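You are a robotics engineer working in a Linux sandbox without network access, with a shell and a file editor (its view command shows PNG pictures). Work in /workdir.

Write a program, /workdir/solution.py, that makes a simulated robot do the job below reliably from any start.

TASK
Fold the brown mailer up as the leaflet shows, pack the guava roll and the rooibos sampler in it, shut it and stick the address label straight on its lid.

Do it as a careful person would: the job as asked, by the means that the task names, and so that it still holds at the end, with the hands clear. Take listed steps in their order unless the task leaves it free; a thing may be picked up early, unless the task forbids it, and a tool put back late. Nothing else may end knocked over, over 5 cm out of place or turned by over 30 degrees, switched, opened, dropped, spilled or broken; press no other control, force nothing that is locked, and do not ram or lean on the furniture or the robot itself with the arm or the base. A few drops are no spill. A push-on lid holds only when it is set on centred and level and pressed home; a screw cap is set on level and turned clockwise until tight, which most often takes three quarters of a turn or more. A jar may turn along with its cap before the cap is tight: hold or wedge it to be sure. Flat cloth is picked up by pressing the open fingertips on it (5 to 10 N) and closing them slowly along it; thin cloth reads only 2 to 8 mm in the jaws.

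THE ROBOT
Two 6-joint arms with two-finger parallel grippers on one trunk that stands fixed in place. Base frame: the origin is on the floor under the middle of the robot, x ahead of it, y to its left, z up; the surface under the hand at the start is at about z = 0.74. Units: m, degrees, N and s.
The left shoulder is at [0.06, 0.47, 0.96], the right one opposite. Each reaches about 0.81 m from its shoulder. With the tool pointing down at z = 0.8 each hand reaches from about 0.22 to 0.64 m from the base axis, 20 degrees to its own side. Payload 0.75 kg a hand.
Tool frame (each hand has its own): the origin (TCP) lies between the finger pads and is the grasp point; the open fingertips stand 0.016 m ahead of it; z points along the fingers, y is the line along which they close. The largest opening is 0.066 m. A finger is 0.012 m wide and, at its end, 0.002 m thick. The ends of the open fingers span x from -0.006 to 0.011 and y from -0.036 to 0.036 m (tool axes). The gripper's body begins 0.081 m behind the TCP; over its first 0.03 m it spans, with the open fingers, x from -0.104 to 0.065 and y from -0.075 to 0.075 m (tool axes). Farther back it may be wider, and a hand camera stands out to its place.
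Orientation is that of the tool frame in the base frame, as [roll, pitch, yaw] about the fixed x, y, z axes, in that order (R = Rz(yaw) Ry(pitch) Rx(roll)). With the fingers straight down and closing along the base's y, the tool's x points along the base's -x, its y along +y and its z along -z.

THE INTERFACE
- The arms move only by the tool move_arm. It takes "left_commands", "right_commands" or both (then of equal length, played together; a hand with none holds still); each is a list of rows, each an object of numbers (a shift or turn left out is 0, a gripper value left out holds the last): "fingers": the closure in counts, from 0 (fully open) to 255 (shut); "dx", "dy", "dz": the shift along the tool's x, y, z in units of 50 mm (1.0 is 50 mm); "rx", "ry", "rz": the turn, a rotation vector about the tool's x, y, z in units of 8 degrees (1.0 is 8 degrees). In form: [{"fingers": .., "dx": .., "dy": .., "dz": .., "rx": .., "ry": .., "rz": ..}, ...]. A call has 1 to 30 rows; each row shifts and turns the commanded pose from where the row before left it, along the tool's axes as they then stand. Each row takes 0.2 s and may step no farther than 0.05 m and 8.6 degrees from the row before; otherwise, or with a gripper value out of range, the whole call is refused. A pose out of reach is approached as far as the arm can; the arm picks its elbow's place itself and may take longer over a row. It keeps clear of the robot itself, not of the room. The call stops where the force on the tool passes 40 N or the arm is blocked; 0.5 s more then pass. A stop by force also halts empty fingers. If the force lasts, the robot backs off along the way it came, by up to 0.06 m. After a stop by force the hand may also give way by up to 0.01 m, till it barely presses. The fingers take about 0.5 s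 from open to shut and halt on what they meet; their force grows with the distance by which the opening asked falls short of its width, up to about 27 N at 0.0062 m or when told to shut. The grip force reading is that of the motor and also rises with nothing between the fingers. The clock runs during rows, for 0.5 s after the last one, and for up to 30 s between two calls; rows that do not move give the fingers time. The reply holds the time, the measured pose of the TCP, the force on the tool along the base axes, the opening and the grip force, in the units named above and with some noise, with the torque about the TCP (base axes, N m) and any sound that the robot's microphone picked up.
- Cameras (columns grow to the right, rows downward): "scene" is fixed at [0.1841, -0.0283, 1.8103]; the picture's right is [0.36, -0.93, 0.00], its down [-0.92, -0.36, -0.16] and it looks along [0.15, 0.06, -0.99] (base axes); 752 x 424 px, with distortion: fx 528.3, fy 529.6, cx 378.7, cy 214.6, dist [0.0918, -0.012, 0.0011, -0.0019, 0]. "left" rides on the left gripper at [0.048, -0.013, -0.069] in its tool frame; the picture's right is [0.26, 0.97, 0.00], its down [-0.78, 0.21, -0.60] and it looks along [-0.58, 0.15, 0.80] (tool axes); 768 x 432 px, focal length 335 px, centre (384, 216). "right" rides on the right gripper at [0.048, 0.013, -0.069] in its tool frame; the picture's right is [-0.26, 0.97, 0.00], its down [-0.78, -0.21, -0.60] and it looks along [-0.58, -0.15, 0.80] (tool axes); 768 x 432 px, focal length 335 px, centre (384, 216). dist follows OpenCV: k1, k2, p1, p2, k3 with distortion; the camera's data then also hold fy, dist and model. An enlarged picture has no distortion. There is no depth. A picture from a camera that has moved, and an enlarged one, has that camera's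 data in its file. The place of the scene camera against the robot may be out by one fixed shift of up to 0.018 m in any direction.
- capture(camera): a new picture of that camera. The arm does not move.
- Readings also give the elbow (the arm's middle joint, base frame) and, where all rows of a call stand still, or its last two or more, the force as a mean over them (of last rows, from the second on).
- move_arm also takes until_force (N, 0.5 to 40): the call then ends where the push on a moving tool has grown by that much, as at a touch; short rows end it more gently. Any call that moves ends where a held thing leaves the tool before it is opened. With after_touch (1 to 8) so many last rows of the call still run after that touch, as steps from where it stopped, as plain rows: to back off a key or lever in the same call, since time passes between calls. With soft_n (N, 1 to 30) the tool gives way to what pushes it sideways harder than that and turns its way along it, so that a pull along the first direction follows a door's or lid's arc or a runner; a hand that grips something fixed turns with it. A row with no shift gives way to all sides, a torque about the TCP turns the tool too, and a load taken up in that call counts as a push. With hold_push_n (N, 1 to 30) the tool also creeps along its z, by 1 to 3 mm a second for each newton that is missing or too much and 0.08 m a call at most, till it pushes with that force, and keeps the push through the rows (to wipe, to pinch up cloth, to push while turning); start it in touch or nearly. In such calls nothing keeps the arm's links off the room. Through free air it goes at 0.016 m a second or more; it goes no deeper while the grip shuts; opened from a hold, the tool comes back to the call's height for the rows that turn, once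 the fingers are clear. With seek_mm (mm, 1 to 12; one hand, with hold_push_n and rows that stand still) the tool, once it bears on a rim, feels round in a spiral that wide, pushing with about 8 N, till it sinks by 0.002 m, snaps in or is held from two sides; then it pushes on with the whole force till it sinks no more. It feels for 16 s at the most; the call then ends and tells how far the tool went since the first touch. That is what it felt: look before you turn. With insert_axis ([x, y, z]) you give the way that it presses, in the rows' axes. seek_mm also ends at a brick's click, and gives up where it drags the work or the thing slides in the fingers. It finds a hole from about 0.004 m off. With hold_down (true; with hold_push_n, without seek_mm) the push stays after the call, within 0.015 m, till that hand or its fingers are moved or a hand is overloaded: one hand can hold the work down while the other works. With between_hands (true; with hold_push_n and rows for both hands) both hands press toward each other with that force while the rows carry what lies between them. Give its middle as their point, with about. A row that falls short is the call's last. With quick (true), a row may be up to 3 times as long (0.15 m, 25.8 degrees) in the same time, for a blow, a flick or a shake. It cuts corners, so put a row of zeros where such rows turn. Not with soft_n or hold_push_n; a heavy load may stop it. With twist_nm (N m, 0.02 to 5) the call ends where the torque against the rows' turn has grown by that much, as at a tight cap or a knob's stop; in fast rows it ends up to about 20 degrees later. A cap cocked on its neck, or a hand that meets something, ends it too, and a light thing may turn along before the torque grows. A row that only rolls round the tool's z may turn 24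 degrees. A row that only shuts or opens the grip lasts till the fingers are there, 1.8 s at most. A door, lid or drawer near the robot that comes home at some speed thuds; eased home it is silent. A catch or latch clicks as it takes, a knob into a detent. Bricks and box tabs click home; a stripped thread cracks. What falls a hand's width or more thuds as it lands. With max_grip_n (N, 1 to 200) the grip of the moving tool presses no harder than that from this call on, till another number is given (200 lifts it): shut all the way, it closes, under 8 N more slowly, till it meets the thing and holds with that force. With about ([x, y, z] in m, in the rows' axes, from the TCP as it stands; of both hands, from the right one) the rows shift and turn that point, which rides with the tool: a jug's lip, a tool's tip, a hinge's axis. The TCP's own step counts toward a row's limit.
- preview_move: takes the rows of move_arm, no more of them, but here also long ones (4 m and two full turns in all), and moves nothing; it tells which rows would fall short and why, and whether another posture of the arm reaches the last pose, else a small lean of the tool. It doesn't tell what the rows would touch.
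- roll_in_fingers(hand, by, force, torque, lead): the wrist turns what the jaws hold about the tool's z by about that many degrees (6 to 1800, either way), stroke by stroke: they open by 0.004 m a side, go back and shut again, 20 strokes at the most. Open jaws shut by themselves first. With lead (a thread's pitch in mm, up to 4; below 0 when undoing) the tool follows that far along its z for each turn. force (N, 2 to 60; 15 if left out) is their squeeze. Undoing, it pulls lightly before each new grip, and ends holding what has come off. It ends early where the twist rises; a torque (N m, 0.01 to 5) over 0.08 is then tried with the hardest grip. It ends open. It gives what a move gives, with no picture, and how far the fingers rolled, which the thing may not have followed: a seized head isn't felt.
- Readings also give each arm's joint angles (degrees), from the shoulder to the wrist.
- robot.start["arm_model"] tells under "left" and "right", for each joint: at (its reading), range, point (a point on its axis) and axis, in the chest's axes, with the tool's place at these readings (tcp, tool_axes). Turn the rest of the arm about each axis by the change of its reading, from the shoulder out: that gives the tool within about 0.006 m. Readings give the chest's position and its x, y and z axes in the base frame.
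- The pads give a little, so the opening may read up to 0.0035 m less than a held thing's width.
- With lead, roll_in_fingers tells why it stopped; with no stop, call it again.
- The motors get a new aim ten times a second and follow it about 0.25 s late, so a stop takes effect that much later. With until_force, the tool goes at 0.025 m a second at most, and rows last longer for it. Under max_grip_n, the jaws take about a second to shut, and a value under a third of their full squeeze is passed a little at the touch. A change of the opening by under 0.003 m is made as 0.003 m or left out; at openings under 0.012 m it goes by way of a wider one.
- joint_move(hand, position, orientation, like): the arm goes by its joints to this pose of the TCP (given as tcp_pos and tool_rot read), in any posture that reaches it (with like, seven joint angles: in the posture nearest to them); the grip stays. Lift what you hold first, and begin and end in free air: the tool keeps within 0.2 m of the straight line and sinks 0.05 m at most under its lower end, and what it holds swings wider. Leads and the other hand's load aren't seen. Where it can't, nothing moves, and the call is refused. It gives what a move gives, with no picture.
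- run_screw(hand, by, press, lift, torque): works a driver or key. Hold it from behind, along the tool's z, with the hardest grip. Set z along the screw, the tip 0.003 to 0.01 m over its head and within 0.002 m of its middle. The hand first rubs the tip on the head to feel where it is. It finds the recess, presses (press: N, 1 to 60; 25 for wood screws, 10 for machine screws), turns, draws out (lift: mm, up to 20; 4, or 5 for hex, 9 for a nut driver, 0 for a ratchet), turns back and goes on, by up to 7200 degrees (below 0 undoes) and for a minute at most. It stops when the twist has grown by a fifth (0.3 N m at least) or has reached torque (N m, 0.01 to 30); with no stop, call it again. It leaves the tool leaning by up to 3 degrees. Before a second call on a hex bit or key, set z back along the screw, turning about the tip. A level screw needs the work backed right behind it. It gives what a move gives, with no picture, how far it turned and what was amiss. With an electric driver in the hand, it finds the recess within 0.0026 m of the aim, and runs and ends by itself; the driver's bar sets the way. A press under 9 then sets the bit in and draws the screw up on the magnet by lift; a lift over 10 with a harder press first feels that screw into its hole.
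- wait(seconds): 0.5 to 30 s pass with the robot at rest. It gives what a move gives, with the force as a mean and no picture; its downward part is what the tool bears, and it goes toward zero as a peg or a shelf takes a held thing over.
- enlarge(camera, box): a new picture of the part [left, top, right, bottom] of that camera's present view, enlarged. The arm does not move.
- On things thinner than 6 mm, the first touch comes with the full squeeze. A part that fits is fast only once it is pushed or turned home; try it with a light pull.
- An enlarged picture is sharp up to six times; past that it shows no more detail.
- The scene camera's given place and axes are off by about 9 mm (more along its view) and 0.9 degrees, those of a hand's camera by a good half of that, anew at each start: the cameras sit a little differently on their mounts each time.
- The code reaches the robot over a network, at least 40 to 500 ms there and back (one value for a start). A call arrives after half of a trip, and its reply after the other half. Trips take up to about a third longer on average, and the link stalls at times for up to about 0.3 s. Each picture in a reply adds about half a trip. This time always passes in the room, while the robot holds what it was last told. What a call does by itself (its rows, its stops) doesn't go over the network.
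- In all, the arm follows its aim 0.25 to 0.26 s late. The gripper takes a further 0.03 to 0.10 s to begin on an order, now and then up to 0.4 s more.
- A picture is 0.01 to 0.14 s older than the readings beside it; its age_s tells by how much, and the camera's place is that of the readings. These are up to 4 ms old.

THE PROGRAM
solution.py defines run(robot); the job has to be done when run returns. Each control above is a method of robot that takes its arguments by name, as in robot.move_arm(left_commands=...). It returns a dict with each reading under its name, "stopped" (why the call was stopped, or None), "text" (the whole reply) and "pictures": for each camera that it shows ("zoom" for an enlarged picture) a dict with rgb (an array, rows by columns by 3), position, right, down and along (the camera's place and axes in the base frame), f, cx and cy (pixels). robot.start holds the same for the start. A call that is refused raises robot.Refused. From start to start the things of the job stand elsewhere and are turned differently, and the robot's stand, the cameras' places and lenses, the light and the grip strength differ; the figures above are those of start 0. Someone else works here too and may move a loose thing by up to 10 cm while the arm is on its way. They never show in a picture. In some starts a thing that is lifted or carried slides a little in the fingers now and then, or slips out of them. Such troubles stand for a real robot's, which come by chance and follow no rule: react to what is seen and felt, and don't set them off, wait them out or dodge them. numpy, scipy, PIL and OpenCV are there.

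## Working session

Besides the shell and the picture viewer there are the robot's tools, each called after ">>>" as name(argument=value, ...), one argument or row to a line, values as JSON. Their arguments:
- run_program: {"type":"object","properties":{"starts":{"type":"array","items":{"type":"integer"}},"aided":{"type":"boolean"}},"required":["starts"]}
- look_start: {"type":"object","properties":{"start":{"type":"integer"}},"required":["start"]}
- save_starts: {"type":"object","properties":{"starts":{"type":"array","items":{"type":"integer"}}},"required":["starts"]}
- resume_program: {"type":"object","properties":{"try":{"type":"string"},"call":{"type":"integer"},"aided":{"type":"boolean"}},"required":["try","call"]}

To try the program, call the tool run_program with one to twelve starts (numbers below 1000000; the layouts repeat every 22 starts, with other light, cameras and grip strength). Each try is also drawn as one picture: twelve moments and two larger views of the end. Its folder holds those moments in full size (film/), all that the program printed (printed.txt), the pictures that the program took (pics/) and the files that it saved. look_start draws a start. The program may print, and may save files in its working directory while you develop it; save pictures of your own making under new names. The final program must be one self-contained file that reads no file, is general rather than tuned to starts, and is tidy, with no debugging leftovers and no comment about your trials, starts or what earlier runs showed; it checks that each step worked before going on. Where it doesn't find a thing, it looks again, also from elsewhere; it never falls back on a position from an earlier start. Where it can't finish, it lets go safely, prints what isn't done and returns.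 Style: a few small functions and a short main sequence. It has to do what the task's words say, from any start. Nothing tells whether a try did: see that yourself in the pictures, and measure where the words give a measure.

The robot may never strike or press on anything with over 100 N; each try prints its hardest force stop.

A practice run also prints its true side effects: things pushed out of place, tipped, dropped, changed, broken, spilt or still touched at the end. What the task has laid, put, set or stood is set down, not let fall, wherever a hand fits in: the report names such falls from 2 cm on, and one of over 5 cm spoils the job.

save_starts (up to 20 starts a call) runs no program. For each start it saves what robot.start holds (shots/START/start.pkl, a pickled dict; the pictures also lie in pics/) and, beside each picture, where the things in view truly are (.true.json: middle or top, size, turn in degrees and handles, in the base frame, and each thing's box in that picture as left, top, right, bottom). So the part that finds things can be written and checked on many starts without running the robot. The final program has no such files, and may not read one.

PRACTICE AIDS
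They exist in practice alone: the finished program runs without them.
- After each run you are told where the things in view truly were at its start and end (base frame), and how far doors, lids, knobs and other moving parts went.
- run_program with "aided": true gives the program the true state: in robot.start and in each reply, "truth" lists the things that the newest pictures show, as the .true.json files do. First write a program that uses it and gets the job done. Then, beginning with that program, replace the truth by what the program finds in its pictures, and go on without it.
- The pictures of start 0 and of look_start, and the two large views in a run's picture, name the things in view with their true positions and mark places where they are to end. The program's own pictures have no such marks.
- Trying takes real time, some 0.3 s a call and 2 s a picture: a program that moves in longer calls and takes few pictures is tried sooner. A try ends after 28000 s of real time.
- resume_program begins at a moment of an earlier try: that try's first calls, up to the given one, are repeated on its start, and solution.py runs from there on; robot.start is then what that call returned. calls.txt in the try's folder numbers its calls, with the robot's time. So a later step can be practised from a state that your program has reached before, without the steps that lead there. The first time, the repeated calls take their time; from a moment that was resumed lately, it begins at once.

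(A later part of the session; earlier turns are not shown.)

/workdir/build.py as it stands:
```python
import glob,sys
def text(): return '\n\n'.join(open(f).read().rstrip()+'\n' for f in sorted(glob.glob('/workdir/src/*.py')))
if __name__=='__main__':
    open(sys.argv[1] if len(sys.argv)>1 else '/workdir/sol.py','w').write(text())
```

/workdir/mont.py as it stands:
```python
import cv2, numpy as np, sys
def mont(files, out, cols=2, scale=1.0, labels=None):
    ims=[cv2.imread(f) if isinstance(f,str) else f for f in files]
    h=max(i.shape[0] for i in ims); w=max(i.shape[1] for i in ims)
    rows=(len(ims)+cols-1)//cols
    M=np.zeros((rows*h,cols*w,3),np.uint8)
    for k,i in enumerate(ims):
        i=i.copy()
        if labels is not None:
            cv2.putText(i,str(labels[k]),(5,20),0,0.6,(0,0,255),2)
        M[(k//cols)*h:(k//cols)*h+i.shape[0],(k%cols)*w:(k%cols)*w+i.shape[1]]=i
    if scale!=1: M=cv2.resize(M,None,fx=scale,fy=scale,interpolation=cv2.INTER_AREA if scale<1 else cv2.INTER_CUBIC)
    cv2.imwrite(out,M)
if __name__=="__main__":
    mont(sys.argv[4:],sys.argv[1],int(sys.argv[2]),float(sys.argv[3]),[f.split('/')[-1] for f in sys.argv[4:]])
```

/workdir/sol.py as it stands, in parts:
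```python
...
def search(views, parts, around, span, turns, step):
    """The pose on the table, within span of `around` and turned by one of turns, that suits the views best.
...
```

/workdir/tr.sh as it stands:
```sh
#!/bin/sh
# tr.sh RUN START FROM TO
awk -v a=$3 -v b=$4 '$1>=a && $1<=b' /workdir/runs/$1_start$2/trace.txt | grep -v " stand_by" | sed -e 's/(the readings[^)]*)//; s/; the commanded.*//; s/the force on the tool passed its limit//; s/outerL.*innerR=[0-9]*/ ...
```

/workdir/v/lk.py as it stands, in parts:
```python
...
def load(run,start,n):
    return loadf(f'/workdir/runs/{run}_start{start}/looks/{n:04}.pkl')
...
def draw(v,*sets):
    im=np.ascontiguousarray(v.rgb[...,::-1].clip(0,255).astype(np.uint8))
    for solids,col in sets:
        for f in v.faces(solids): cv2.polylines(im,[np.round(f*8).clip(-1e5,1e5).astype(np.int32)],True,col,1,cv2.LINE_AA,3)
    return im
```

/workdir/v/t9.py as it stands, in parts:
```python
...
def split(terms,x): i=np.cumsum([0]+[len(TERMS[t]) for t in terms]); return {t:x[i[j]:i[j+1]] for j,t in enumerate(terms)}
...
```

```bash
cd /workdir && for s in 228 229 230 235; do echo == $s; a=$(grep "## 14" runs/074_start$s/trace.txt | cut -d' ' -f1); ./tr.sh 074 $s $a 2000 140 | grep -v "dab:"; done
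```

```text
== 228
773 shut_l:1387 LOOK [-1.  -5.8 -0.3] 0.96 wallb=90 lid=98 wallf=89 wingL=92  flap=79 wingR=100 | LWT=90 LfE=90 LiW=90 LoW=90 RG=103 RWT=80 
773 ## 14 stick the label on t=924 box (387,5,-99)
776 stick_:1451 LOOK [-0.7 -5.8 -0.3] 0.96 wallb=90 lid=98 wallf=89 wingL=92  flap=78 wingR=100 | LWT=90 LfE=90 LiW=90 LoW=90 RG=103 RWT=80 
778 find:887 R(423,-81,268)e(0,-0,-2)F(-5,7,2)g65.8 B(1,6,1,0) 
780 find:888 SPOT addre True (310,-402,-103) true (316,-405,75,-103,0)
782 peel_l:1412 R(453,-30,144)e(-0,-3,-1)F(-1,-2,6)g65.8 B(1,6,1,0) 
783 peel_l:1413 SPOT addre True (308,-404,-103) true (316,-405,75,-103,0)
785 peel_l:1416 R(413,-33,83)e(-1,-2,-1)F(1,0,7)g59.8 B(1,6,1,0) 
787 peel_l:1419 R(415,-41,86)e(1,-1,-0)F(-4,8,-0)g0.1 B(1,6,1,0) 
789 peel_l:1420 R(416,-8,159)e(-0,-1,-1)F(-2,1,-10)g0.1 B(1,6,1,0) 
791 lay_la:1434 R(2,-21,131)e(2,1,-4)F(16,1,3)g0.1 B(1,6,1,0) 
793 lay_la:1436 R(-1,-20,67)e(-1,2,1)F(15,-0,5)g0.1 B(1,6,1,0) 
795 label_:1425 SPOT addre True (397,3,-100) true (401,2,67,-99,4)
797 lay_la:1434 R(2,-32,132)e(1,-1,-3)F(-18,2,-7)g0.1 B(4,-27,1,0) 
799 lay_la:1436 R(-1,-30,68)e(-2,2,2)F(12,-0,6)g0.1 B(4,-27,1,0) 
801 label_:1425 SPOT addre True (393,6,-99) true (393,5,67,-98,2)
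803 stick_:1455 L(-41,29,109)e(-1,-1,-1)F(-7,-14,1)g0.0 B(4,-27,1,0) 
817 stick_:1457 R(-1,-26,74)e(-2,2,1)F(-18,0,-9)g16.1 B(4,-32,2,1) 
819 guide:751 R(2,-50,77)e(0,1,-0)F(-15,1,-9)g16.1 B(4,-32,2,1) 
821 guide:751 R(2,-67,92)e(1,1,-0)F(-17,0,-8)g16.1 B(4,-32,2,1) 
823 stick_:1459 R(2,-69,162)e(0,-1,-1)F(2,1,-6)g16.1 B(4,-32,2,1) 
828 stick_:1461 LOOK [ 0.2 -4.1 -0.4] 0.78 wallb=89 lid=97 wallf=90 wingL=92  flap=79 wingR=100 | LG=103 LWT=90 LbE=90 LiW=90 Lid=91 LoW=90 
850 let_go:796 L(0,-34,61)e(0,2,1)F(-2,-0,4)g0.0 B(2,7,1,1) 
852 let_go:800 L(-41,-29,119)e(1,-0,-2)F(8,11,-4)g0.0 B(2,5,1,1) 
857 stick_:1464 LOOK [ 0.6 -4.6 -0.4] 0.92 wallb=90 lid=96 wallf=89 wingL=92  flap=80 wingR=100 | LG=103 LWT=90 LfE=90 LiW=90 LoW=90 RG=103 
859 label_:1425 SPOT addre True (389,3,-98) true (393,2,62,-98,2)
== 229
769 shut_l:1387 LOOK [ 3.7 -4.4 -0.1] 0.99 wallb=90 lid=93 wallf=89 wingL=97  flap=83 wingR=105 | LG=103 LWT=80 LbE=90 LfE=90 LiW=99 LoW=90 
769 ## 14 stick the label on t=1003 box (399,51,-96)
772 stick_:1451 LOOK [ 4.2 -4.3 -0.1] 0.99 wallb=90 lid=90 wallf=89 wingL=97  flap=85 wingR=105 | LG=103 LWT=80 LbE=90 LfE=90 LiW=99 LoW=90 
774 find:887 R(464,-117,265)e(0,-3,-5)F(-5,9,2)g65.9 B(-4,4,1,-0) 
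776 find:888 SPOT addre True (271,-392,-88) true (274,-390,75,-89,0)
778 peel_l:1412 R(492,-93,145)e(-3,-0,0)F(-5,8,0)g65.9 B(-4,4,1,-0) 
779 peel_l:1413 SPOT addre True (267,-394,-89) true (274,-390,75,-89,0)
781 peel_l:1416 R(454,-107,84)e(-3,0,-0)F(-0,0,8)g60.1 B(-4,4,1,-0) 
783 peel_l:1419 R(460,-117,86)e(2,-1,0)F(-6,9,-5)g0.0 B(-4,4,1,-0) 
785 peel_l:1420 R(455,-84,160)e(1,-1,0)F(-3,2,-8)g0.0 B(-4,4,1,-0) 
788 lay_la:1434 R(3,-20,135)e(3,2,-0)F(20,-2,2)g0.0 B(-4,4,1,-0) 
790 lay_la:1436 R(-1,-21,65)e(-1,1,-1)F(12,-1,5)g0.0 B(-4,4,1,-0) 
792 label_:1425 SPOT addre False true (292,-391,76,-90,1)
792 !! Trying to stick the label on: the label is not on the lid
794 let_go:796 L(-242,-53,160)e(2,-1,0)F(-0,-0,-7)g65.5 B(-4,4,1,-0) 
798 let_go:796 R(-1,-21,65)e(-1,1,-1)F(14,-2,4)g0.0 B(-4,4,1,-0) 
800 let_go:800 R(2,-89,94)e(2,1,-5)F(-13,1,-7)g0.0 B(-4,4,1,-0) 
805 stick_:1451 LOOK [ 4.1 -4.5 -0.2] 0.99 wallb=91 lid=85 wallf=90 wingL=97  flap=89 wingR=104 | LG=103 LWT=80 LbE=90 LfE=90 LiW=99 LoW=90 
807 find:887 R(464,-111,268)e(-0,2,-2)F(-5,7,3)g65.5 B(-4,5,1,-0) 
809 find:888 SPOT addre False true (292,-391,76,-90,1)
811 find:887 R(534,7,250)e(2,3,-0)F(-1,-9,-2)g65.5 B(-4,5,1,-0) 
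813 find:888 SPOT addre True (287,-394,-90) true (292,-391,76,-90,1)
815 peel_l:1412 R(493,-75,144)e(-1,2,-2)F(-4,9,-1)g65.5 B(-4,5,1,-0) 
816 peel_l:1413 SPOT addre True (285,-396,-91) true (292,-391,76,-90,1)
818 peel_l:1416 R(455,-85,83)e(-2,3,-1)F(-0,0,7)g59.7 B(-4,5,1,-0) 
820 peel_l:1419 R(458,-96,86)e(0,1,-0)F(-5,10,-1)g0.0 B(-4,5,1,-0) 
822 peel_l:1420 R(455,-63,159)e(1,0,-1)F(-2,1,-9)g0.0 B(-4,5,1,-0) 
825 lay_la:1434 R(3,-21,130)e(3,1,-5)F(19,-3,3)g0.0 B(-4,5,1,-0) 
827 lay_la:1436 R(-2,-20,68)e(-2,2,2)F(14,-2,5)g0.0 B(-4,5,1,-0) 
829 label_:1425 SPOT addre True (404,48,-99) true (408,51,69,-99,2)
831 lay_la:1434 R(-1,-27,133)e(-1,0,-2)F(-20,3,-6)g0.0 B(-2,-22,1,2) 
833 lay_la:1436 R(-1,-25,68)e(-1,2,2)F(12,-2,6)g0.0 B(-2,-22,1,2) 
835 label_:1425 SPOT addre True (404,49,-96) true (404,52,68,-95,3)
837 stick_:1455 L(-41,27,108)e(-1,-3,-2)F(-7,-14,1)g0.0 B(-2,-22,1,2) 
851 stick_:1457 R(-2,-22,77)e(-2,2,4)F(-16,4,-8)g16.0 B(-1,-24,1,2) Tuck=88 
853 guide:751 R(2,-46,77)e(1,1,-1)F(-16,3,-8)g16.0 B(-1,-24,1,2) 
855 guide:751 R(4,-63,91)e(2,0,-1)F(-18,2,-8)g16.0 B(-1,-24,1,2) 
857 stick_:1459 R(2,-65,160)e(-0,-2,-2)F(0,1,-6)g16.0 B(-1,-24,1,2) 
862 stick_:1461 LOOK [ 4.6 -3.5 -0.4] 0.77 wallb=89 lid=88 wallf=86 wingL=96  flap=86 wingR=103 | LG=103 LWT=80 LbE=90 LiW=99 Lid=91 LoW=90 
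884 let_go:796 L(2,-36,61)e(2,0,1)F(-4,-4,5)g0.0 B(-1,6,1,1) 
886 let_go:800 L(-41,-27,120)e(1,1,-1)F(8,11,-4)g0.0 B(-1,6,1,1) 
891 stick_:1464 LOOK [ 4.8 -4.5  0. ] 0.93 wallb=90 lid=86 wallf=88 wingL=96  flap=89 wingR=103 | LG=103 LWT=80 LfE=90 LiW=99 LoW=90 RG=103 
893 label_:1425 SPOT addre True (400,46,-95) true (404,49,62,-95,1)
== 230
832 shut_l:1387 LOOK [-5.4 -0.   0.4] 0.98 wallb=89 lid=114 wallf=89 wingL=105  flap=78 wingR=98 | LG=103 LWT=89 LfE=90 LiW=91 LoW=90 RG=103
832 ## 14 stick the label on t=1295 box (380,67,-103)
835 stick_:1451 LOOK [-6.3 -0.   0.4] 0.98 wallb=89 lid=112 wallf=89 wingL=105  flap=80 wingR=95 | LG=103 LWT=89 LfE=90 LiW=91 LoW=90 RG=103
837 find:887 R(488,-30,268)e(-0,0,-2)F(-7,8,4)g65.9 B(6,0,1,-1) 
839 find:888 SPOT addre True (399,-289,-100) true (394,-295,75,-101,0)
841 peel_l:1412 R(386,86,142)e(2,-3,-4)F(-1,2,5)g65.9 B(6,0,1,-1) 
842 peel_l:1413 SPOT addre True (399,-293,-100) true (394,-295,75,-101,0)
844 peel_l:1416 R(346,81,83)e(-2,-0,-1)F(-2,2,6)g59.9 B(6,0,1,-1) 
846 peel_l:1419 R(348,75,88)e(-1,2,2)F(-9,9,0)g0.0 B(6,0,1,-1) 
848 peel_l:1420 R(346,106,159)e(-1,0,-1)F(1,-0,-7)g0.0 B(6,0,1,-1) 
850 lay_la:1434 R(1,-22,130)e(1,-0,-5)F(20,1,3)g0.0 B(6,0,1,-1) 
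852 lay_la:1436 R(2,-18,66)e(2,4,-0)F(-14,-2,-1)g0.0 B(6,0,1,-1) 
854 label_:1425 SPOT addre True (388,68,-97) true (387,66,67,-97,4)
856 lay_la:1434 R(-2,-31,134)e(-0,-1,-1)F(4,1,-6)g0.0 B(6,-13,1,-3) 
858 lay_la:1436 R(-1,-25,67)e(0,4,1)F(-18,-1,2)g0.0 B(6,-13,1,-3) 
860 label_:1425 SPOT addre True (382,72,-100) true (381,69,69,-99,6)
862 lay_la:1434 R(1,-31,136)e(1,0,1)F(5,2,-6)g0.0 B(8,-14,1,-3) 
864 lay_la:1436 R(0,-26,67)e(-0,4,1)F(-24,-1,-0)g0.0 B(8,-14,1,-3) 
866 label_:1425 SPOT addre True (380,69,-102) true (380,67,68,-102,5)
868 stick_:1455 L(-43,29,109)e(-3,-1,-1)F(-5,-14,2)g0.0 B(8,-14,1,-3) 
882 stick_:1457 R(1,-23,72)e(0,4,-2)F(2,1,1)g16.3 B(8,-15,1,-3) 
884 guide:751 R(-2,-48,76)e(1,2,-1)F(6,2,-1)g16.3 B(8,-14,1,-3) 
886 guide:751 R(-6,-65,93)e(-1,1,1)F(13,3,0)g16.3 B(9,-14,1,-3) 
888 stick_:1459 R(-6,-67,161)e(-1,-0,-1)F(-4,1,-5)g16.3 B(9,-14,1,-3) 
893 stick_:1461 LOOK [-3.1  0.9  0.3] 0.69 wallb=90 lid=114 wallf=90 wingL=105  flap=83 wingR=96 | LG=103 LWT=89 LbE=90 LiW=91 Lid=92 LoW=90
915 let_go:796 L(-2,-36,61)e(-2,-0,1)F(-1,0,4)g0.0 B(4,-1,1,-1) 
917 let_go:800 L(-44,-28,121)e(-2,1,-1)F(4,10,-6)g0.0 B(4,-1,1,-1) Lid=82 Tuck=97 
922 stick_:1464 LOOK [-3.1 -0.1  0.6] 0.94 wallb=89 lid=114 wallf=84 wingL=105  flap=88 wingR=96 | LG=103 LWT=89 LfE=90 LiW=91 LoW=90 RG=103
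924 label_:1425 SPOT addre True (383,66,-103) true (380,65,68,-104,7)
== 235
825 shut_l:1387 LOOK [-1.  -1.5 -0.5] 0.99 wallb=91 lid=99 wallf=89 wingL=101  flap=80 wingR=103 | LG=103 LWT=85 LfE=90 LiW=94 LoW=90 RG=103
825 ## 14 stick the label on t=986 box (400,-1,-91)
828 stick_:1451 LOOK [-0.4 -1.5 -0.5] 1.0 wallb=91 lid=95 wallf=89 wingL=101  flap=83 wingR=103 | LG=103 LWT=85 LfE=90 LiW=94 LoW=90 RG=103 
830 find:887 R(400,-156,267)e(-0,-2,-3)F(-4,7,4)g65.9 B(0,2,1,1) 
832 find:888 SPOT addre True (330,-466,-71) true (334,-467,75,-70,0)
834 peel_l:1412 R(504,-67,140)e(-3,-5,-5)F(-1,1,6)g65.9 B(0,2,1,1) 
835 peel_l:1413 SPOT addre True (330,-466,-70) true (334,-467,75,-70,0)
837 peel_l:1416 R(471,-82,83)e(-1,-1,-1)F(1,1,7)g60.1 B(0,2,1,1) 
839 peel_l:1419 R(477,-90,86)e(1,-0,-0)F(2,10,0)g0.0 B(0,2,1,1) 
841 peel_l:1420 R(464,-60,159)e(0,-1,-1)F(1,1,-8)g0.0 B(0,2,1,1) 
844 lay_la:1434 R(3,-22,128)e(3,0,-7)F(15,-3,4)g0.0 B(0,2,1,1) 
846 lay_la:1436 R(-1,-21,66)e(-1,1,-0)F(11,-3,5)g0.0 B(0,2,1,1) 
848 label_:1425 SPOT addre True (395,-1,-89) true (396,0,70,-88,9)
850 stick_:1455 L(-42,29,109)e(-2,-1,-1)F(-10,-11,2)g0.0 B(0,2,1,1) 
864 stick_:1457 R(-0,-18,69)e(-0,1,-4)F(0,-1,-8)g16.4 B(0,2,1,1) 
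866 guide:751 R(2,-41,75)e(2,1,-2)F(-14,3,-8)g16.2 B(0,2,1,1) 
868 guide:751 R(1,-59,89)e(1,-0,-3)F(-13,3,-8)g16.2 B(0,2,1,1) 
870 stick_:1459 R(0,-60,158)e(0,-1,-4)F(2,2,-6)g16.2 B(0,2,1,1) 
875 stick_:1461 LOOK [ 4.1 -1.4 -0.9] 0.73 wallb=91 lid=94 wallf=90 wingL=101  flap=83 wingR=103 | LG=103 LWT=85 LbE=90 LiW=94 Lid=92 LoW=90
897 let_go:796 L(-0,-35,62)e(-0,1,2)F(-9,-9,5)g0.0 B(1,4,1,1) 
899 let_go:800 L(-44,-28,119)e(-2,1,-2)F(11,10,-5)g0.0 B(1,3,1,1) 
904 stick_:1464 LOOK [ 1.7 -0.9 -1. ] 0.99 wallb=90 lid=89 wallf=89 wingL=101  flap=85 wingR=103 | LG=103 LWT=85 LfE=90 LiW=94 LoW=90 RG=103
906 label_:1425 SPOT addre True (396,-7,-88) true (397,-5,60,-87,2)
```

```bash
cd /workdir && cat v/lk.py; ls runs/074_start228/looks | tail -12 | tr '\n' ' '
```

```text
"""helpers to reload looks"""
import sys,pickle,types,glob
sys.path.insert(0,'/workdir')
import build
sol=types.ModuleType('sol'); sys.modules['sol']=sol; exec(compile(build.text(),'sol.py','exec'),sol.__dict__)
from sol import *
from mont import mont
np.set_printoptions(suppress=True,linewidth=200,precision=1)
THINGS={t.name:t for t in(GUAVA,ROOIBOS,LABEL)}
def load(run,start,n):
    return loadf(f'/workdir/runs/{run}_start{start}/looks/{n:04}.pkl')
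def loadf(f):
    d=pickle.load(open(f,'rb')); vs=[]
    for j,p,fo,c in d['views']:
        v=View.__new__(View); v.rgb=cv2.imdecode(j,1)[...,::-1].astype(np.float32); v.pose,v.focal,v.centre,v.gain,v.scored=p,fo,c,np.ones(3,np.float32),{}
        vs.append(v)
    d['views']=vs; return d
def true_at(d,name):
    t=d['truth'][name]; c=np.array(t['centre'])*1000-TABLE
    return flat_pose(c[0],c[1],t['yaw']),c[2]
def draw(v,*sets):
    im=np.ascontiguousarray(v.rgb[...,::-1].clip(0,255).astype(np.uint8))
    for solids,col in sets:
        for f in v.faces(solids): cv2.polylines(im,[np.round(f*8).clip(-1e5,1e5).astype(np.int32)],True,col,1,cv2.LINE_AA,3)
    return im
0699.pkl 0716.pkl 0742.pkl 0773.pkl 0776.pkl 0780.pkl 0783.pkl 0795.pkl 0801.pkl 0828.pkl 0857.pkl 0859.pkl 
```

```bash
cd /workdir && for s in 228 229 230 235; do echo == $s; a=$(grep "## 13" runs/074_start$s/trace.txt | cut -d' ' -f1); e=$(grep "## 14" runs/074_start$s/trace.txt | cut -d' ' -f1); ./tr.sh 074 $s $((a+12)) $e 230 | sed 's/LWT.*LoW=90/ /' ; grep -o " Lid=[0-9]*" runs/074_start$s/trace.txt | tail -8 | tr '\n' ' '; done; ./tr.sh 074 230 868 882;  ./tr.sh 074 230 893 917
```

```text
== 228
752 shut_l:1382 R(12,-15,100)e(-3,-2,1)F(-10,6,-2)g47.2 B(-1,10,1,1) Lid=56 Tuck=108 
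754 shut_l:1382 R(12,-20,90)e(-3,-3,1)F(-11,6,-2)g47.2 B(-1,10,1,1) Lid=63 
756 shut_l:1382 R(12,-22,82)e(-3,-2,1)F(-11,6,-3)g47.3 B(-2,11,1,1) Lid=68 Tuck=104 
758 shut_l:1382 R(12,-23,74)e(-3,-1,1)F(-1,2,8)g47.3 B(-2,12,1,1) Lid=74 
760 shut_l:1382 R(12,-31,79)e(-3,3,3)F(7,-5,5)g66.0 B(-1,10,1,1) Tuck=101 
762 shut_l:1382 R(13,-34,70)e(-2,2,1)F(1,2,7)g66.0 B(-1,10,1,1) Lid=84 Tuck=95 
764 shut_l:1382 R(12,-35,63)e(-3,1,2)F(-1,3,7)g65.9 B(-1,10,1,1) Lid=90 Tuck=90 
766 shut_l:1383 R(13,-35,61)e(-2,1,0)F(4,-1,16)g66.0 B(-1,10,1,1) 
768 shut_l:1385 R(12,-36,107)e(-3,-0,-3)F(1,-1,-7)g65.8 B(1,8,1,-0) 
773 shut_l:1387 LOOK [-1.  -5.8 -0.3] 0.96 wallb=90 lid=98 wallf=89 wingL=92  flap=79 wingR=100 |   RG=103 RWT=80 RbE=90 RfE=90 RiW=99 RoW=90
773 ## 14 stick the label on t=924 box (387,5,-99)
 Lid=47  Lid=56  Lid=63  Lid=68  Lid=74  Lid=84  Lid=90  Lid=91 == 229
748 shut_l:1382 R(12,-14,104)e(-3,-1,5)F(-12,8,-3)g47.6 B(-6,7,1,0) Lid=52 Tuck=109 
750 shut_l:1382 R(11,-18,95)e(-4,-1,5)F(-12,9,-3)g47.6 B(-6,9,1,0) Lid=59 
752 shut_l:1382 R(12,-22,87)e(-3,-2,6)F(-12,8,-3)g47.6 B(-6,9,1,0) Lid=65 
754 shut_l:1382 R(10,-23,80)e(-5,-1,7)F(-8,6,-0)g47.2 B(-6,11,1,0) Lid=69 Tuck=105 
756 shut_l:1382 R(12,-28,84)e(-3,5,8)F(10,-7,6)g65.9 B(-6,9,1,0) 
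758 shut_l:1382 R(12,-31,76)e(-3,4,8)F(-3,4,7)g65.9 B(-6,8,1,0) Lid=77 Tuck=100 
760 shut_l:1382 R(11,-33,69)e(-4,3,8)F(-0,3,7)g65.9 B(-6,8,1,0) Lid=84 Tuck=95 
762 shut_l:1383 R(14,-35,61)e(-1,1,1)F(2,-0,14)g65.9 B(-5,6,1,-1) Lid=91 Tuck=88 
764 shut_l:1385 R(13,-36,111)e(-2,0,1)F(-1,-1,-6)g65.9 B(-3,6,1,-1) 
769 shut_l:1387 LOOK [ 3.7 -4.4 -0.1] 0.99 wallb=90 lid=93 wallf=89 wingL=97  flap=83 wingR=105 | LG=103   RG=103 RWT=93 RbE=90 RfE=90 RiW=86 RoW=90
769 ## 14 stick the label on t=1003 box (399,51,-96)
 Lid=52  Lid=59  Lid=65  Lid=69  Lid=77  Lid=84  Lid=91  Lid=91 == 230
811 shut_l:1382 R(13,-16,99)e(-2,-4,-1)F(-15,6,-2)g47.0 B(-1,1,1,-1) Lid=55 Tuck=114 
813 shut_l:1382 R(13,-21,90)e(-2,-3,1)F(-15,5,-2)g47.0 B(-1,1,1,-1) Lid=62 
815 shut_l:1382 R(12,-24,84)e(-3,-3,3)F(-7,2,3)g47.0 B(-1,1,1,-1) Lid=66 Tuck=110 
817 shut_l:1382 R(13,-26,73)e(-2,-4,-1)F(-4,0,8)g47.4 B(-1,2,1,-1) Lid=75 Tuck=107 
819 shut_l:1382 R(14,-32,75)e(-1,1,-2)F(12,-5,4)g65.9 B(0,1,1,-1) Lid=79 Tuck=99 
821 shut_l:1382 R(13,-34,68)e(-2,1,-1)F(-3,2,6)g65.9 B(0,1,1,-1) Lid=86 Tuck=93 
823 shut_l:1382 R(13,-35,62)e(-2,1,1)F(-1,3,10)g65.9 B(-1,1,1,-1) Lid=91 Tuck=88 
825 shut_l:1383 R(14,-35,61)e(-1,1,1)F(-3,2,18)g65.9 B(-1,1,1,-1) 
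827 shut_l:1385 R(15,-38,104)e(0,-2,-7)F(1,-1,-6)g65.9 B(3,-1,1,-1) 
832 shut_l:1387 LOOK [-5.4 -0.   0.4] 0.98 wallb=89 lid=114 wallf=89 wingL=105  flap=78 wingR=98 | LG=103   RG=103 RWT=82 RbE=90 RiW=97 RoW=90
832 ## 14 stick the label on t=1295 box (380,67,-103)
 Lid=92  Lid=86  Lid=92  Lid=86  Lid=92  Lid=86  Lid=92  Lid=82 == 235
804 shut_l:1382 R(12,-14,104)e(-3,-1,5)F(-10,10,-2)g47.0 B(-4,5,1,0) Lid=52 Tuck=108 
806 shut_l:1382 R(12,-18,94)e(-3,-0,5)F(-10,9,-2)g47.0 B(-4,6,1,0) Lid=59 
808 shut_l:1382 R(12,-21,87)e(-3,-0,6)F(-9,9,-5)g47.0 B(-4,7,1,0) Lid=64 
810 shut_l:1382 R(12,-23,78)e(-3,-1,5)F(-9,8,-3)g47.3 B(-4,7,1,0) Lid=70 
812 shut_l:1382 R(13,-31,83)e(-2,3,7)F(9,-7,5)g65.9 B(-4,5,1,0) Tuck=102 
814 shut_l:1382 R(12,-33,74)e(-3,2,6)F(-3,3,7)g65.9 B(-4,5,1,0) Lid=80 Tuck=98 
816 shut_l:1382 R(12,-34,67)e(-3,2,6)F(-2,4,6)g65.9 B(-3,5,1,0) Lid=86 Tuck=93 
818 shut_l:1383 R(14,-36,61)e(-1,0,1)F(-0,1,13)g65.9 B(-3,4,1,0) Lid=91 Tuck=88 
820 shut_l:1385 R(14,-37,112)e(-1,-1,2)F(1,-1,-8)g65.9 B(-0,2,1,0) 
825 shut_l:1387 LOOK [-1.  -1.5 -0.5] 0.99 wallb=91 lid=99 wallf=89 wingL=101  flap=80 wingR=103 | LG=103   RG=103 RWT=84 RbE=90 RfE=90 RiW=96 RoW=90
825 ## 14 stick the label on t=986 box (400,-1,-91)
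 Lid=64  Lid=70  Lid=80  Lid=86  Lid=91  Lid=88  Lid=91  Lid=92 868 stick_:1455 L(-43,29,109)e(-3,-1,-1)F(-5,-14,2)g0.0 B(8,-14,1,-3) 
870 dab:1446 L(-2,35,69)e(-2,1,-1)F(-7,-13,3)g0.0 B(8,-14,1,-3) 
872 dab:1447 L(-1,36,66)e(-1,2,6)F(-2,1,16)g0.0 B(8,-14,2,-3) 
874 dab:1446 L(-2,24,69)e(-2,1,-1)F(6,16,-5)g0.0 B(8,-14,1,-3) 
876 dab:1447 L(-2,25,66)e(-2,2,6)F(-3,-0,16)g0.0 B(8,-14,1,-3) 
878 dab:1446 L(-1,14,69)e(-1,2,-1)F(7,16,-6)g0.0 B(8,-14,1,-3) 
880 dab:1447 L(-0,13,65)e(-0,1,5)F(-1,2,16)g0.0 B(8,-14,1,-3) 
882 stick_:1457 R(1,-23,72)e(0,4,-2)F(2,1,1)g16.3 B(8,-15,1,-3) 
893 stick_:1461 LOOK [-3.1  0.9  0.3] 0.69 wallb=90 lid=114 wallf=90 wingL=105  flap=83 wingR=96 | LG=103 LWT=89 LbE=90 LiW=91 Lid=92 LoW=90 RG=103 RWT=82 Tuck=88 bW=91 fW=89
895 dab:1446 L(-1,2,68)e(-1,-0,-2)F(6,16,-5)g0.0 B(3,-1,1,-1) 
897 dab:1447 L(-1,1,63)e(-1,-1,3)F(-3,-2,14)g0.0 B(4,-1,1,-1) 
899 dab:1446 L(-2,-7,71)e(-2,1,1)F(6,14,-4)g0.0 B(3,-1,1,-1) Lid=85 Tuck=94 
901 dab:1447 L(-3,-8,63)e(-3,-0,3)F(-5,-5,15)g0.0 B(4,-1,1,-1) Lid=92 Tuck=88 
903 dab:1446 L(-2,-18,70)e(-2,-0,-0)F(4,15,-6)g0.0 B(4,-1,1,-1) Lid=86 Tuck=93 
905 dab:1447 L(-2,-18,62)e(-2,-0,2)F(-3,-4,12)g0.0 B(4,-1,1,-1) Lid=92 Tuck=88 
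907 dab:1446 L(-2,-26,70)e(-2,1,-0)F(5,14,-4)g0.0 B(4,-1,1,-1) Lid=86 Tuck=93 
909 dab:1447 L(-2,-27,62)e(-2,0,2)F(-1,2,11)g0.0 B(4,-1,1,-1) Lid=92 Tuck=88 
911 dab:1446 L(-2,-35,70)e(-2,1,-0)F(6,14,-5)g0.0 B(4,-1,1,-1) Lid=86 Tuck=93 
913 dab:1447 L(-2,-36,61)e(-2,-0,1)F(-1,-1,11)g0.0 B(4,-1,1,-1) Lid=92 Tuck=88 
915 let_go:796 L(-2,-36,61)e(-2,-0,1)F(-1,0,4)g0.0 B(4,-1,1,-1) 
917 let_go:800 L(-44,-28,121)e(-2,1,-1)F(4,10,-6)g0.0 B(4,-1,1,-1) Lid=82 Tuck=97 
```

```bash
cd /workdir/v && cat > t_lab.py <<'E'
from lk import *
ims=[]
for s,n in ((228,795),(230,854),(230,832),(230,922)):
    d=load('074',s,n)
    ims+=[cv2.resize(draw(v),(640,360)) for v in d['views']]
cv2.imwrite('/tmp/m.png',np.vstack([np.hstack(ims[k:k+2]) for k in range(0,10,2)]))
E
python t_lab.py
```

```text
(no output)
```

View /tmp/m.png

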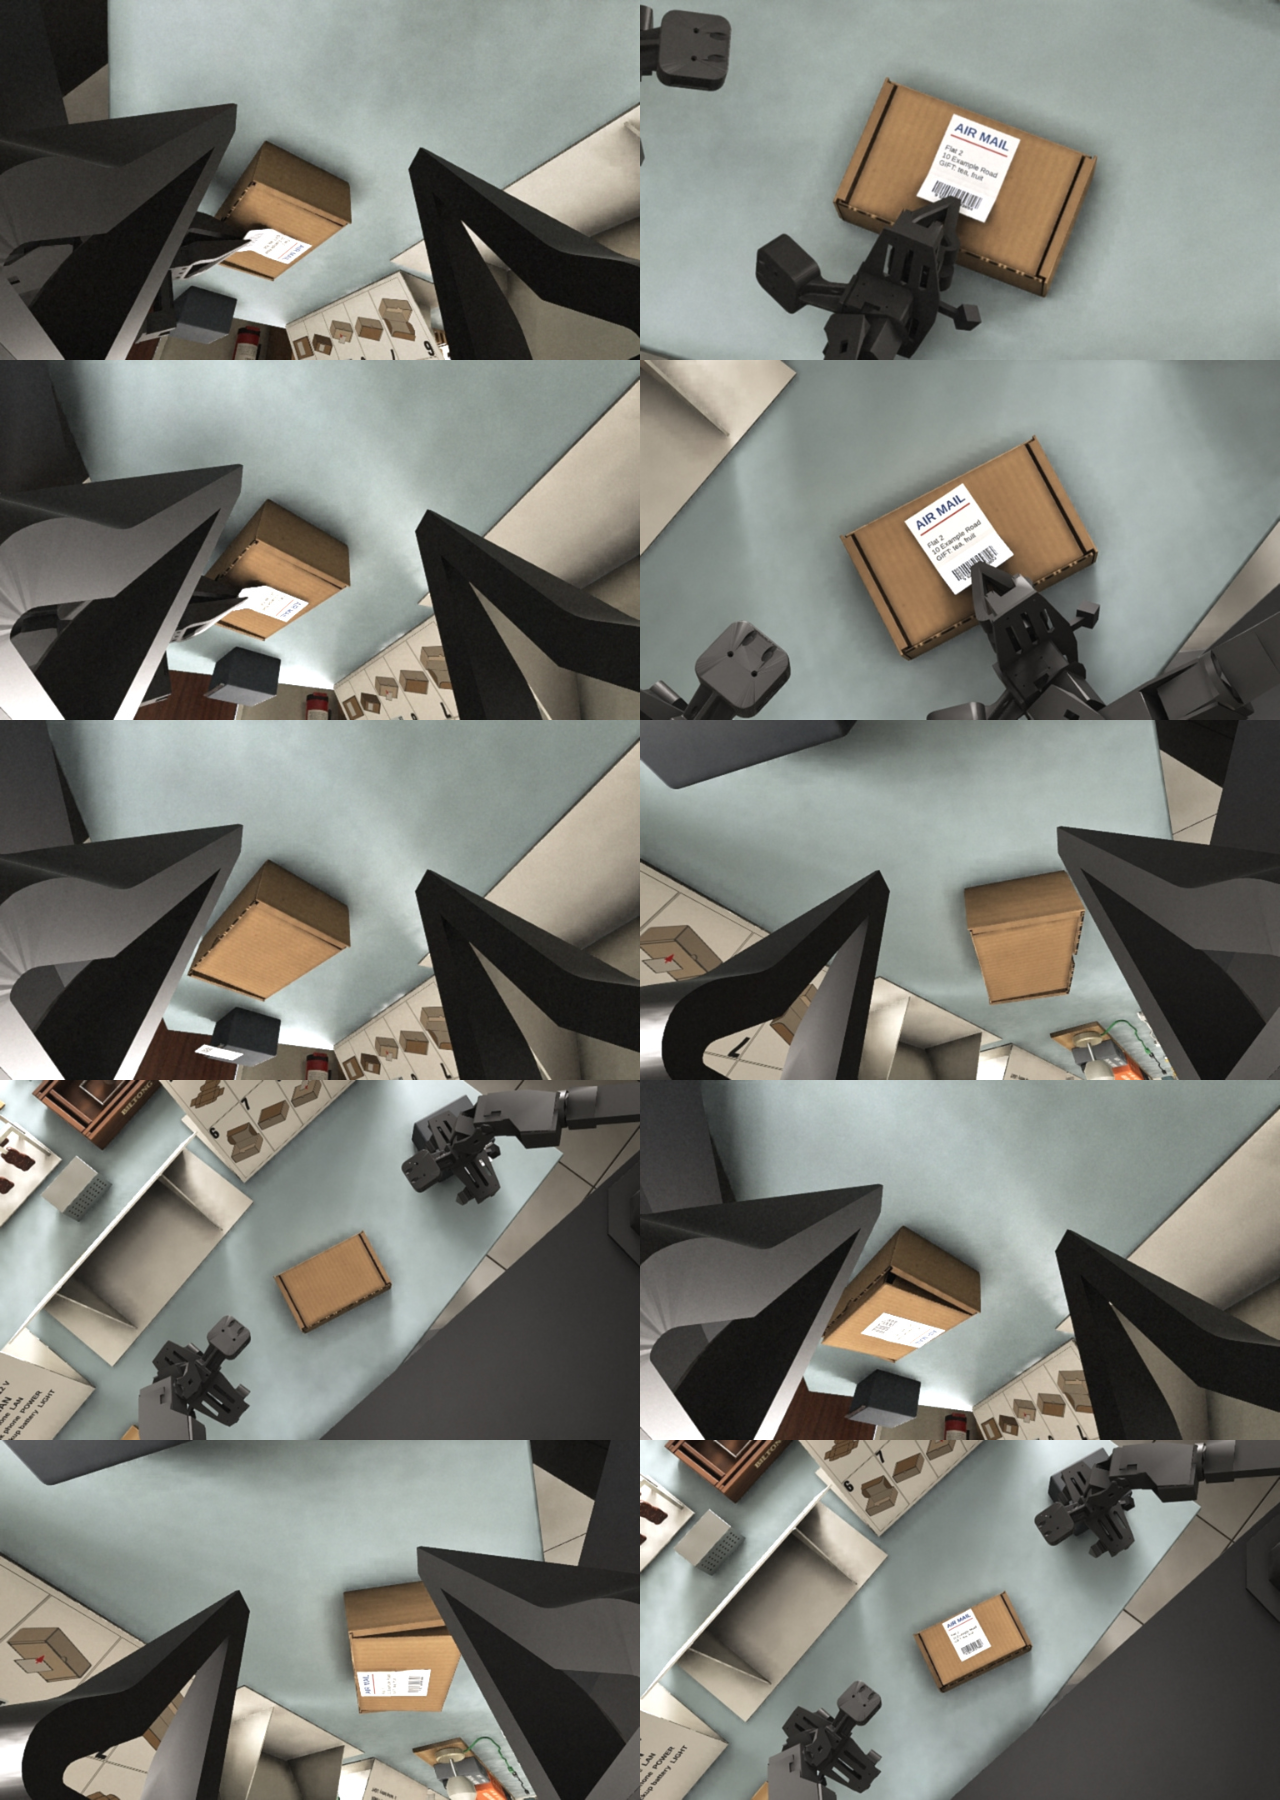

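```bash
cd /workdir && ./tr.sh 074 220 500 735 150 | grep -v "let_go\|grip_w\|steady" | sed 's/wallb.*|/|/' 
```

```text
500 guide:751 R(82,-5,12)e(-1,3,5)F(-3,2,4)g26.4 B(-4,4,1,1) 
502 guide:751 R(85,-4,14)e(0,0,0)F(0,0,-1)g19.8 B(-4,5,2,1) RWT=71 RiW=103  STOP stopped in row 3 (right hand): the held thing left the tool
504 guide:751 R(85,-6,13)e(-1,2,4)F(15,-12,3)g19.8 B(-4,5,1,1) 
506 guide:751 R(87,-7,14)e(0,0,0)F(1,0,-1)g11.2 B(-4,4,2,-0) RiW=108  STOP stopped in row 3 (right hand): the held thing left the tool
508 guide:751 R(87,-7,13)e(-3,1,2)F(-5,1,-5)g11.2 B(-4,4,2,-0) 
510 guide:751 R(88,-7,14)e(-2,1,1)F(-13,8,-3)g8.3 B(-3,4,2,-0) RiW=111 
512 squeez:1196 R(88,-7,14)e(-2,1,1)F(-13,9,-2)g8.3 B(-3,4,2,-0) 
514 guide:751 R(88,-6,13)e(-2,2,7)F(5,-5,12)g8.3 B(-4,4,2,1) 
516 guide:751 R(88,-6,13)e(-2,2,7)F(4,-4,19)g8.3 B(-4,5,2,1) 
518 squeez:1199 R(88,-6,13)e(-0,-0,0)F(3,-3,9)g8.3 B(-4,5,2,1) 
520 squeez:1200 R(89,-6,12)e(1,0,-1)F(14,-10,2)g29.6 B(-4,5,2,1) 
522 squeez:1202 R(88,-5,101)e(-0,1,3)F(2,-2,-7)g29.6 B(-4,5,2,1) 
524 press:763 R(88,-6,77)e(-1,2,6)F(-3,3,4)g0.0 B(-4,5,2,1) 
526 press:765 R(88,-8,64)e(-1,-0,1)F(-2,1,4)g0.0 B(-4,5,2,1) 
528 press:771 R(88,-8,63)e(-1,-0,0)F(6,-5,14)g0.0 B(-4,5,2,1) RiW=108 
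530 press:771 R(88,-8,63)e(-1,-0,0)F(9,-8,22)g0.0 B(-4,5,2,1) 
532 lock_s:1209 R(88,-8,102)e(-0,-0,-1)F(1,-2,-7)g0.0 B(-4,5,2,1) 
534 press:763 R(88,-8,72)e(-0,-0,1)F(-4,2,5)g0.0 B(-4,5,2,1) 
536 press:765 R(88,-8,64)e(-0,-0,1)F(1,-1,5)g0.0 B(-4,5,2,1) 
538 press:771 R(88,-8,63)e(-0,-0,0)F(-0,0,16)g0.0 B(-4,5,2,1) 
540 press:771 R(88,-8,63)e(-0,0,0)F(-3,1,25)g0.0 B(-4,5,2,1) 
542 press:771 R(88,-8,63)e(-1,0,-0)F(6,-5,29)g0.0 B(-4,5,2,1) 
544 lock_s:1209 R(87,-8,104)e(-1,0,1)F(-4,3,-5)g0.0 B(-4,5,2,1) 
557 fold_s:1234 LOOK [ 2.4 -3.1  0.2] 0.96 | LG=15 LWT=92 LfE=90 LiW=88 LoW=90 RWT=70 RbE=90 RfE=90 RiW=108 RoW=90
557 !! Trying to fold the right side: its tabs have not clicked home
568 fold_s:1216 LOOK [ 1.5 -3.   0.1] 0.98 | LG=15 LWT=92 LfE=90 LiW=88 LoW=90 RWT=70 RbE=90 RfE=90 RiW=108 RoW=90
581 press:763 R(89,-8,72)e(0,0,1)F(-4,3,4)g0.0 B(-1,3,1,-1) 
583 press:765 R(88,-8,64)e(-0,0,1)F(-1,2,5)g0.0 B(-1,3,1,-1) 
585 press:771 R(88,-8,64)e(-0,0,1)F(12,-9,14)g0.0 B(-1,3,1,-1) 
587 press:771 R(88,-7,63)e(-0,1,0)F(12,-10,21)g0.0 B(-1,3,1,-1) 
589 lock_s:1209 R(88,-7,103)e(-0,1,0)F(2,-1,-8)g0.0 B(-1,3,1,-1) 
591 press:763 R(88,-8,72)e(-0,0,1)F(-4,3,4)g0.0 B(-1,3,1,-1) 
593 press:765 R(88,-7,64)e(-1,1,1)F(-3,3,5)g0.0 B(-1,3,1,-1) 
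595 press:771 R(88,-7,64)e(-1,1,1)F(-8,4,18)g0.0 B(-1,3,1,0) 
597 press:771 R(88,-7,64)e(-1,1,1)F(-7,5,27)g0.0 B(-1,3,1,0) 
599 press:771 R(88,-7,64)e(-1,1,1)F(6,-4,26)g0.0 B(-1,3,1,0) 
601 press:771 R(88,-7,64)e(-1,1,1)F(-5,3,31)g0.0 B(-1,3,1,0) 
603 lock_s:1209 R(89,-9,104)e(1,-1,1)F(2,-2,-7)g0.0 B(-1,3,1,-1) 
616 fold_s:1234 LOOK [ 1.6 -3.   0.3] 0.97 | LG=15 LWT=91 LbE=90 LfE=90 LiW=89 LoW=90 RWT=70 RfE=90 RiW=106 RoW=90
616 !! Trying to fold the right side: its tabs have not clicked home
627 fold_s:1216 LOOK [ 1.6 -3.2  0.3] 0.96 | LG=15 LWT=91 LbE=90 LfE=90 LiW=89 LoW=90 RWT=70 RfE=90 RiW=106 RoW=90
640 press:763 R(88,-7,72)e(-1,1,1)F(-4,3,3)g0.0 B(-2,3,1,0) 
642 press:765 R(88,-7,64)e(-1,1,1)F(-5,4,6)g0.0 B(-2,3,1,0) 
644 press:771 R(88,-7,64)e(-1,1,1)F(12,-9,14)g0.0 B(-2,3,1,0) RiW=105 
646 press:771 R(88,-7,64)e(-1,1,1)F(13,-12,21)g0.0 B(-2,3,1,0) 
648 lock_s:1209 R(88,-8,103)e(-1,-0,0)F(2,-2,-7)g0.0 B(-2,3,2,0) 
650 press:763 R(87,-8,73)e(-1,0,2)F(-4,3,4)g0.0 B(-2,3,1,0) 
652 press:765 R(87,-8,64)e(-2,0,1)F(-4,3,5)g0.0 B(-2,3,1,0) 
654 press:771 R(87,-8,63)e(-2,0,0)F(9,-8,15)g0.0 B(-2,3,1,0) 
656 press:771 R(87,-8,62)e(-2,0,-1)F(12,-10,22)g0.0 B(-2,3,1,0) 
658 press:771 R(87,-8,62)e(-2,0,-1)F(-4,3,31)g0.0 B(-2,3,1,0) 
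660 lock_s:1209 R(87,-7,103)e(-2,1,-0)F(2,-1,-7)g0.0 B(-0,1,2,-1) RWT=54 RiW=64 RoW=52 
673 fold_s:1234 LOOK [ 1.1 -2.   0.1] 0.96 | LG=15 LWT=90 LfE=90 LiW=90 LoW=90 RWT=54 RbE=89 RfE=89 RiW=64 RoW=52
673 !! Trying to fold the right side: its tabs have not clicked home
684 fold_s:1216 LOOK [ 1.3 -2.1  0.2] 0.98 | LG=15 LWT=90 LbE=90 LfE=90 LiW=90 LoW=90 RWT=54 RfE=89 RiW=64 RoW=52
697 stradd:1175 R(132,0,112)e(-1,-0,1)F(9,-9,2)g55.0 B(-1,2,1,-0) 
699 stradd:1176 R(69,2,64)e(0,0,-0)F(13,-10,2)g66.0 B(-1,3,1,-0) RbE=93 RfE=96 RiW=61 RoW=90 
701 guide:751 R(72,-10,53)e(0,3,1)F(13,-10,2)g50.1 B(-2,4,1,1) 
703 guide:751 R(73,-9,39)e(-0,2,2)F(14,-11,3)g45.4 B(-2,4,1,1) RWT=58 RiW=64 
705 guide:751 R(78,-7,28)e(-1,2,2)F(16,-11,3)g33.9 B(-3,5,1,1) RWT=70 RfE=92 RiW=76 RoW=87 
707 guide:751 R(76,-8,8)e(-2,0,2)F(16,-12,2)g36.9 B(-3,5,1,1) RbE=89 RfE=89 RiW=81 
709 guide:751 R(81,-7,7)e(-2,1,-0)F(-19,14,-6)g26.4 B(-3,5,2,1) RWT=75 RiW=90 
711 guide:751 R(84,-8,9)e(-2,0,0)F(-19,14,-5)g19.9 B(-3,5,2,1) RiW=94 
713 guide:751 R(87,-8,10)e(0,0,0)F(0,-0,-0)g11.5 B(-3,5,2,1) RWT=70 RiW=108 RoW=90  STOP stopped in row 3 (right hand): the held thing left the tool
715 guide:751 R(89,-9,13)e(-1,-1,2)F(-13,7,-9)g11.5 B(-1,4,3,1)t1 
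717 guide:751 R(91,-9,13)e(1,-1,0)F(-5,1,-2)g8.4 B(-1,4,3,1)t1 RWT=74 
719 squeez:1196 R(91,-9,13)e(1,-1,0)F(-6,2,-2)g8.4 B(-0,4,3,1)t1 
721 guide:751 R(90,-8,10)e(-0,-0,4)F(6,-6,4)g8.4 B(-2,5,2,1) RiW=105 
723 guide:751 R(90,-8,9)e(-0,-0,3)F(4,-2,16)g8.4 B(-2,5,2,1) 
725 squeez:1199 R(90,-8,9)e(-0,-0,0)F(8,-7,7)g8.4 B(-2,5,2,1) 
727 squeez:1200 R(90,-8,9)e(1,0,0)F(14,-11,2)g30.5 B(-2,5,2,1) 
729 squeez:1202 R(89,-7,97)e(-1,2,3)F(1,-2,-6)g30.5 B(-2,5,2,1) 
731 press:763 R(86,-6,76)e(-3,2,5)F(-4,2,4)g0.0 B(-2,5,2,1) RWT=77 RiW=102 
733 press:765 R(89,-8,64)e(0,-0,1)F(-3,1,5)g0.0 B(-2,5,2,1) 
735 press:771 R(89,-8,63)e(0,-0,-0)F(10,-9,12)g0.0 B(-2,5,2,1) RWT=81 RiW=98  >>heard: click, click
```

```bash
cd /workdir && cat > v/side_stats.py <<'E'
import sys,glob,re
for d in sorted(sum((glob.glob(f'runs/{r}_*') for r in sys.argv[1:]),[])):
    st={}; out=''; step=0; prev=''
    for l in open(d+'/trace.txt'):
        w=l.split()
        if '##' in w:
            if out: print(d[5:],step,out)
            step=int(w[2]); out=''
        for k,v in re.findall(r'(\w+)=(-?\d+)',l.split('|')[-1]): st[k]=int(v)
        if step not in(6,8): continue
        S='LR'[step==8]; a=f"{st.get(S+'oW',0)}/{st.get(S+'WT',0)}/{st.get(S+'iW',0)}"
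        m=re.search(S+r'\((-?\d+),(-?\d+),(-?\d+)\)e\(.*?\)F\((-?\d+),(-?\d+),(-?\d+)\)g([\d.]+)',l)
        if m and w[1].startswith('squeeze') and prev.startswith('guide'): out+=f" [{w[0]} z{m[3]} g{m[7]} {a}]"
        if 'click' in l and 'heard' in l: out+=f" CLICK{l.count('click')}({w[1][:5]},F{m[6] if m else ''},{a})"
        if w[1].startswith('lock_s'): out+=f" up:{a}"
        if '!!' in w: out+=' !!'
        prev=w[1]
    if out: print(d[5:],step,out)
E
python v/side_stats.py 070 074
```

```text
070_start110 6  [469 z12 g8.7 88/70/111] [475 z3 g9.0 88/76/104] up:88/76/101 CLICK2(press,F27,88/79/101) up:88/79/101
070_start110 8  [630 z13 g8.7 90/69/109] CLICK2(guide,F13,90/79/101) [636 z3 g8.7 90/79/101] up:90/86/95
070_start111 6  [376 z12 g8.7 91/70/109] [382 z3 g8.7 91/79/101] CLICK2(press,F16,91/79/101) up:91/88/92
070_start111 8  !! !! !! !!
070_start112 6  [424 z13 g8.8 90/69/109] [430 z10 g8.8 90/74/106] CLICK2(press,F15,90/80/99) up:90/88/92
070_start112 8  CLICK2(guide,F-5,90/78/102) [573 z15 g8.8 90/78/102] [579 z8 g8.8 90/81/102] up:90/81/98
070_start115 6  [438 z14 g8.5 91/70/111] [444 z12 g8.5 91/76/104] CLICK2(press,F12,91/81/98) up:91/91/89
070_start115 8  [623 z14 g8.5 90/70/110] [629 z11 g8.5 90/74/106] CLICK2(press,F12,90/81/98) up:90/81/98
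070_start122 6  [410 z12 g8.3 88/70/111] [416 z3 g9.0 88/74/107] up:88/78/100 CLICK2(press,F24,88/78/100) up:88/78/100
070_start122 8  CLICK2(guide,F2,90/80/100) [571 z14 g8.7 90/80/100] [577 z3 g8.7 90/80/100] up:90/80/100
070_start129 6  [367 z12 g8.4 91/70/111] [373 z9 g8.4 91/73/107] CLICK2(press,F11,91/82/97) up:91/90/91
070_start129 8  !! !! !! !!
074_start220 6  [371 z13 g8.7 91/77/104] CLICK2(guide,F13,91/80/100) [377 z3 g8.8 91/80/100] up:91/94/87
074_start220 8  [512 z14 g8.3 90/71/111] [518 z13 g8.3 90/71/111] up:90/71/108 up:90/71/108 !! up:90/70/108 up:90/70/108 !! up:90/70/105 up:52/54/64 !! [719 z13 g8.4 90/74/108] [725 z9 g8.4 90/74/105] CLICK2(press,F12,90/81/98) up:90/81/98
074_start223 6  [479 z16 g8.7 90/69/110] CLICK2(guide,F11,90/81/100) [485 z4 g8.9 90/81/100] up:90/90/89
074_start223 8  [616 z16 g8.7 90/73/109] CLICK2(guide,F12,90/82/99) [622 z4 g8.9 90/82/99] up:90/90/90
074_start224 6  [370 z12 g8.6 90/70/111] [376 z3 g8.8 90/79/102] CLICK2(press,F17,90/79/99) up:90/82/99
074_start224 8  [505 z15 g8.8 90/77/105] CLICK2(guide,F11,90/81/99) [511 z3 g8.8 90/81/99] up:90/94/86
074_start226 6  [375 z12 g8.8 90/76/105] CLICK2(guide,F18,90/80/100) [381 z9 g8.8 90/80/100] up:90/91/89
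074_start226 8  CLICK2(guide,F4,90/80/99) [512 z14 g8.8 90/80/99] [518 z6 g9.0 90/80/99] up:90/88/91
074_start227 6  [387 z15 g8.4 91/70/110] [393 z12 g8.4 91/70/110] up:51/44/65 up:51/43/65 !! [492 z13 g8.6 88/71/109] [498 z3 g9.0 88/75/105] up:88/75/105 CLICK2(press,F22,88/79/100) up:88/79/100
074_start227 8  [643 z15 g8.6 90/71/108] CLICK2(guide,F14,90/82/99) [649 z7 g8.8 90/82/99] up:90/82/99
074_start228 6  [374 z13 g8.7 91/74/105] [380 z3 g8.8 91/77/105] CLICK2(press,F10,91/80/99) up:91/92/88
074_start228 8  [513 z14 g8.7 90/73/108] CLICK2(guide,F11,90/80/100) [519 z4 g8.8 90/80/100] up:90/80/100
074_start229 6  [371 z13 g8.6 91/70/110] CLICK2(guide,F17,91/81/99) [377 z8 g8.6 91/81/99] up:91/81/99
074_start229 8  [506 z16 g8.6 90/70/111] CLICK2(guide,F15,90/81/99) [512 z7 g9.0 90/81/99] up:90/93/86
074_start230 6  [395 z13 g8.9 91/74/104] CLICK2(guide,F13,91/81/99) [401 z4 g8.9 91/81/99] up:91/91/88
074_start230 8  CLICK2(guide,F-0,90/80/99) [558 z14 g8.9 90/80/99] [564 z3 g8.9 90/80/99] up:90/80/99
074_start231 6  [463 z13 g8.5 91/70/110] [469 z7 g8.8 91/79/101] up:91/91/89 !! up:90/93/86 up:90/93/86 !! up:90/94/86 up:90/94/86 !! up:90/94/86 !!
074_start233 6  [484 z13 g8.8 91/69/111] [490 z10 g8.8 91/69/111] up:49/42/66 up:32/47/65 !! [589 z9 g9.2 88/62/116] [595 z4 g9.2 88/66/113] up:48/43/69 up:48/43/69 !! [690 z13 g8.8 89/63/116] [696 z11 g8.8 89/66/113] up:49/41/70 up:30/44/70 !! [795 z11 g8.8 89/63/116] [801 z6 g8.8 89/66/113] up:48/43/70 up:48/43/70 !!
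074_start235 6  [463 z14 g8.6 90/70/109] [469 z10 g8.8 90/80/101] CLICK2(squee,F5,90/80/101) up:90/89/92
074_start235 8  [600 z14 g8.4 90/74/106] [606 z13 g8.4 90/74/106] CLICK2(press,F18,90/81/98) up:90/84/98
```

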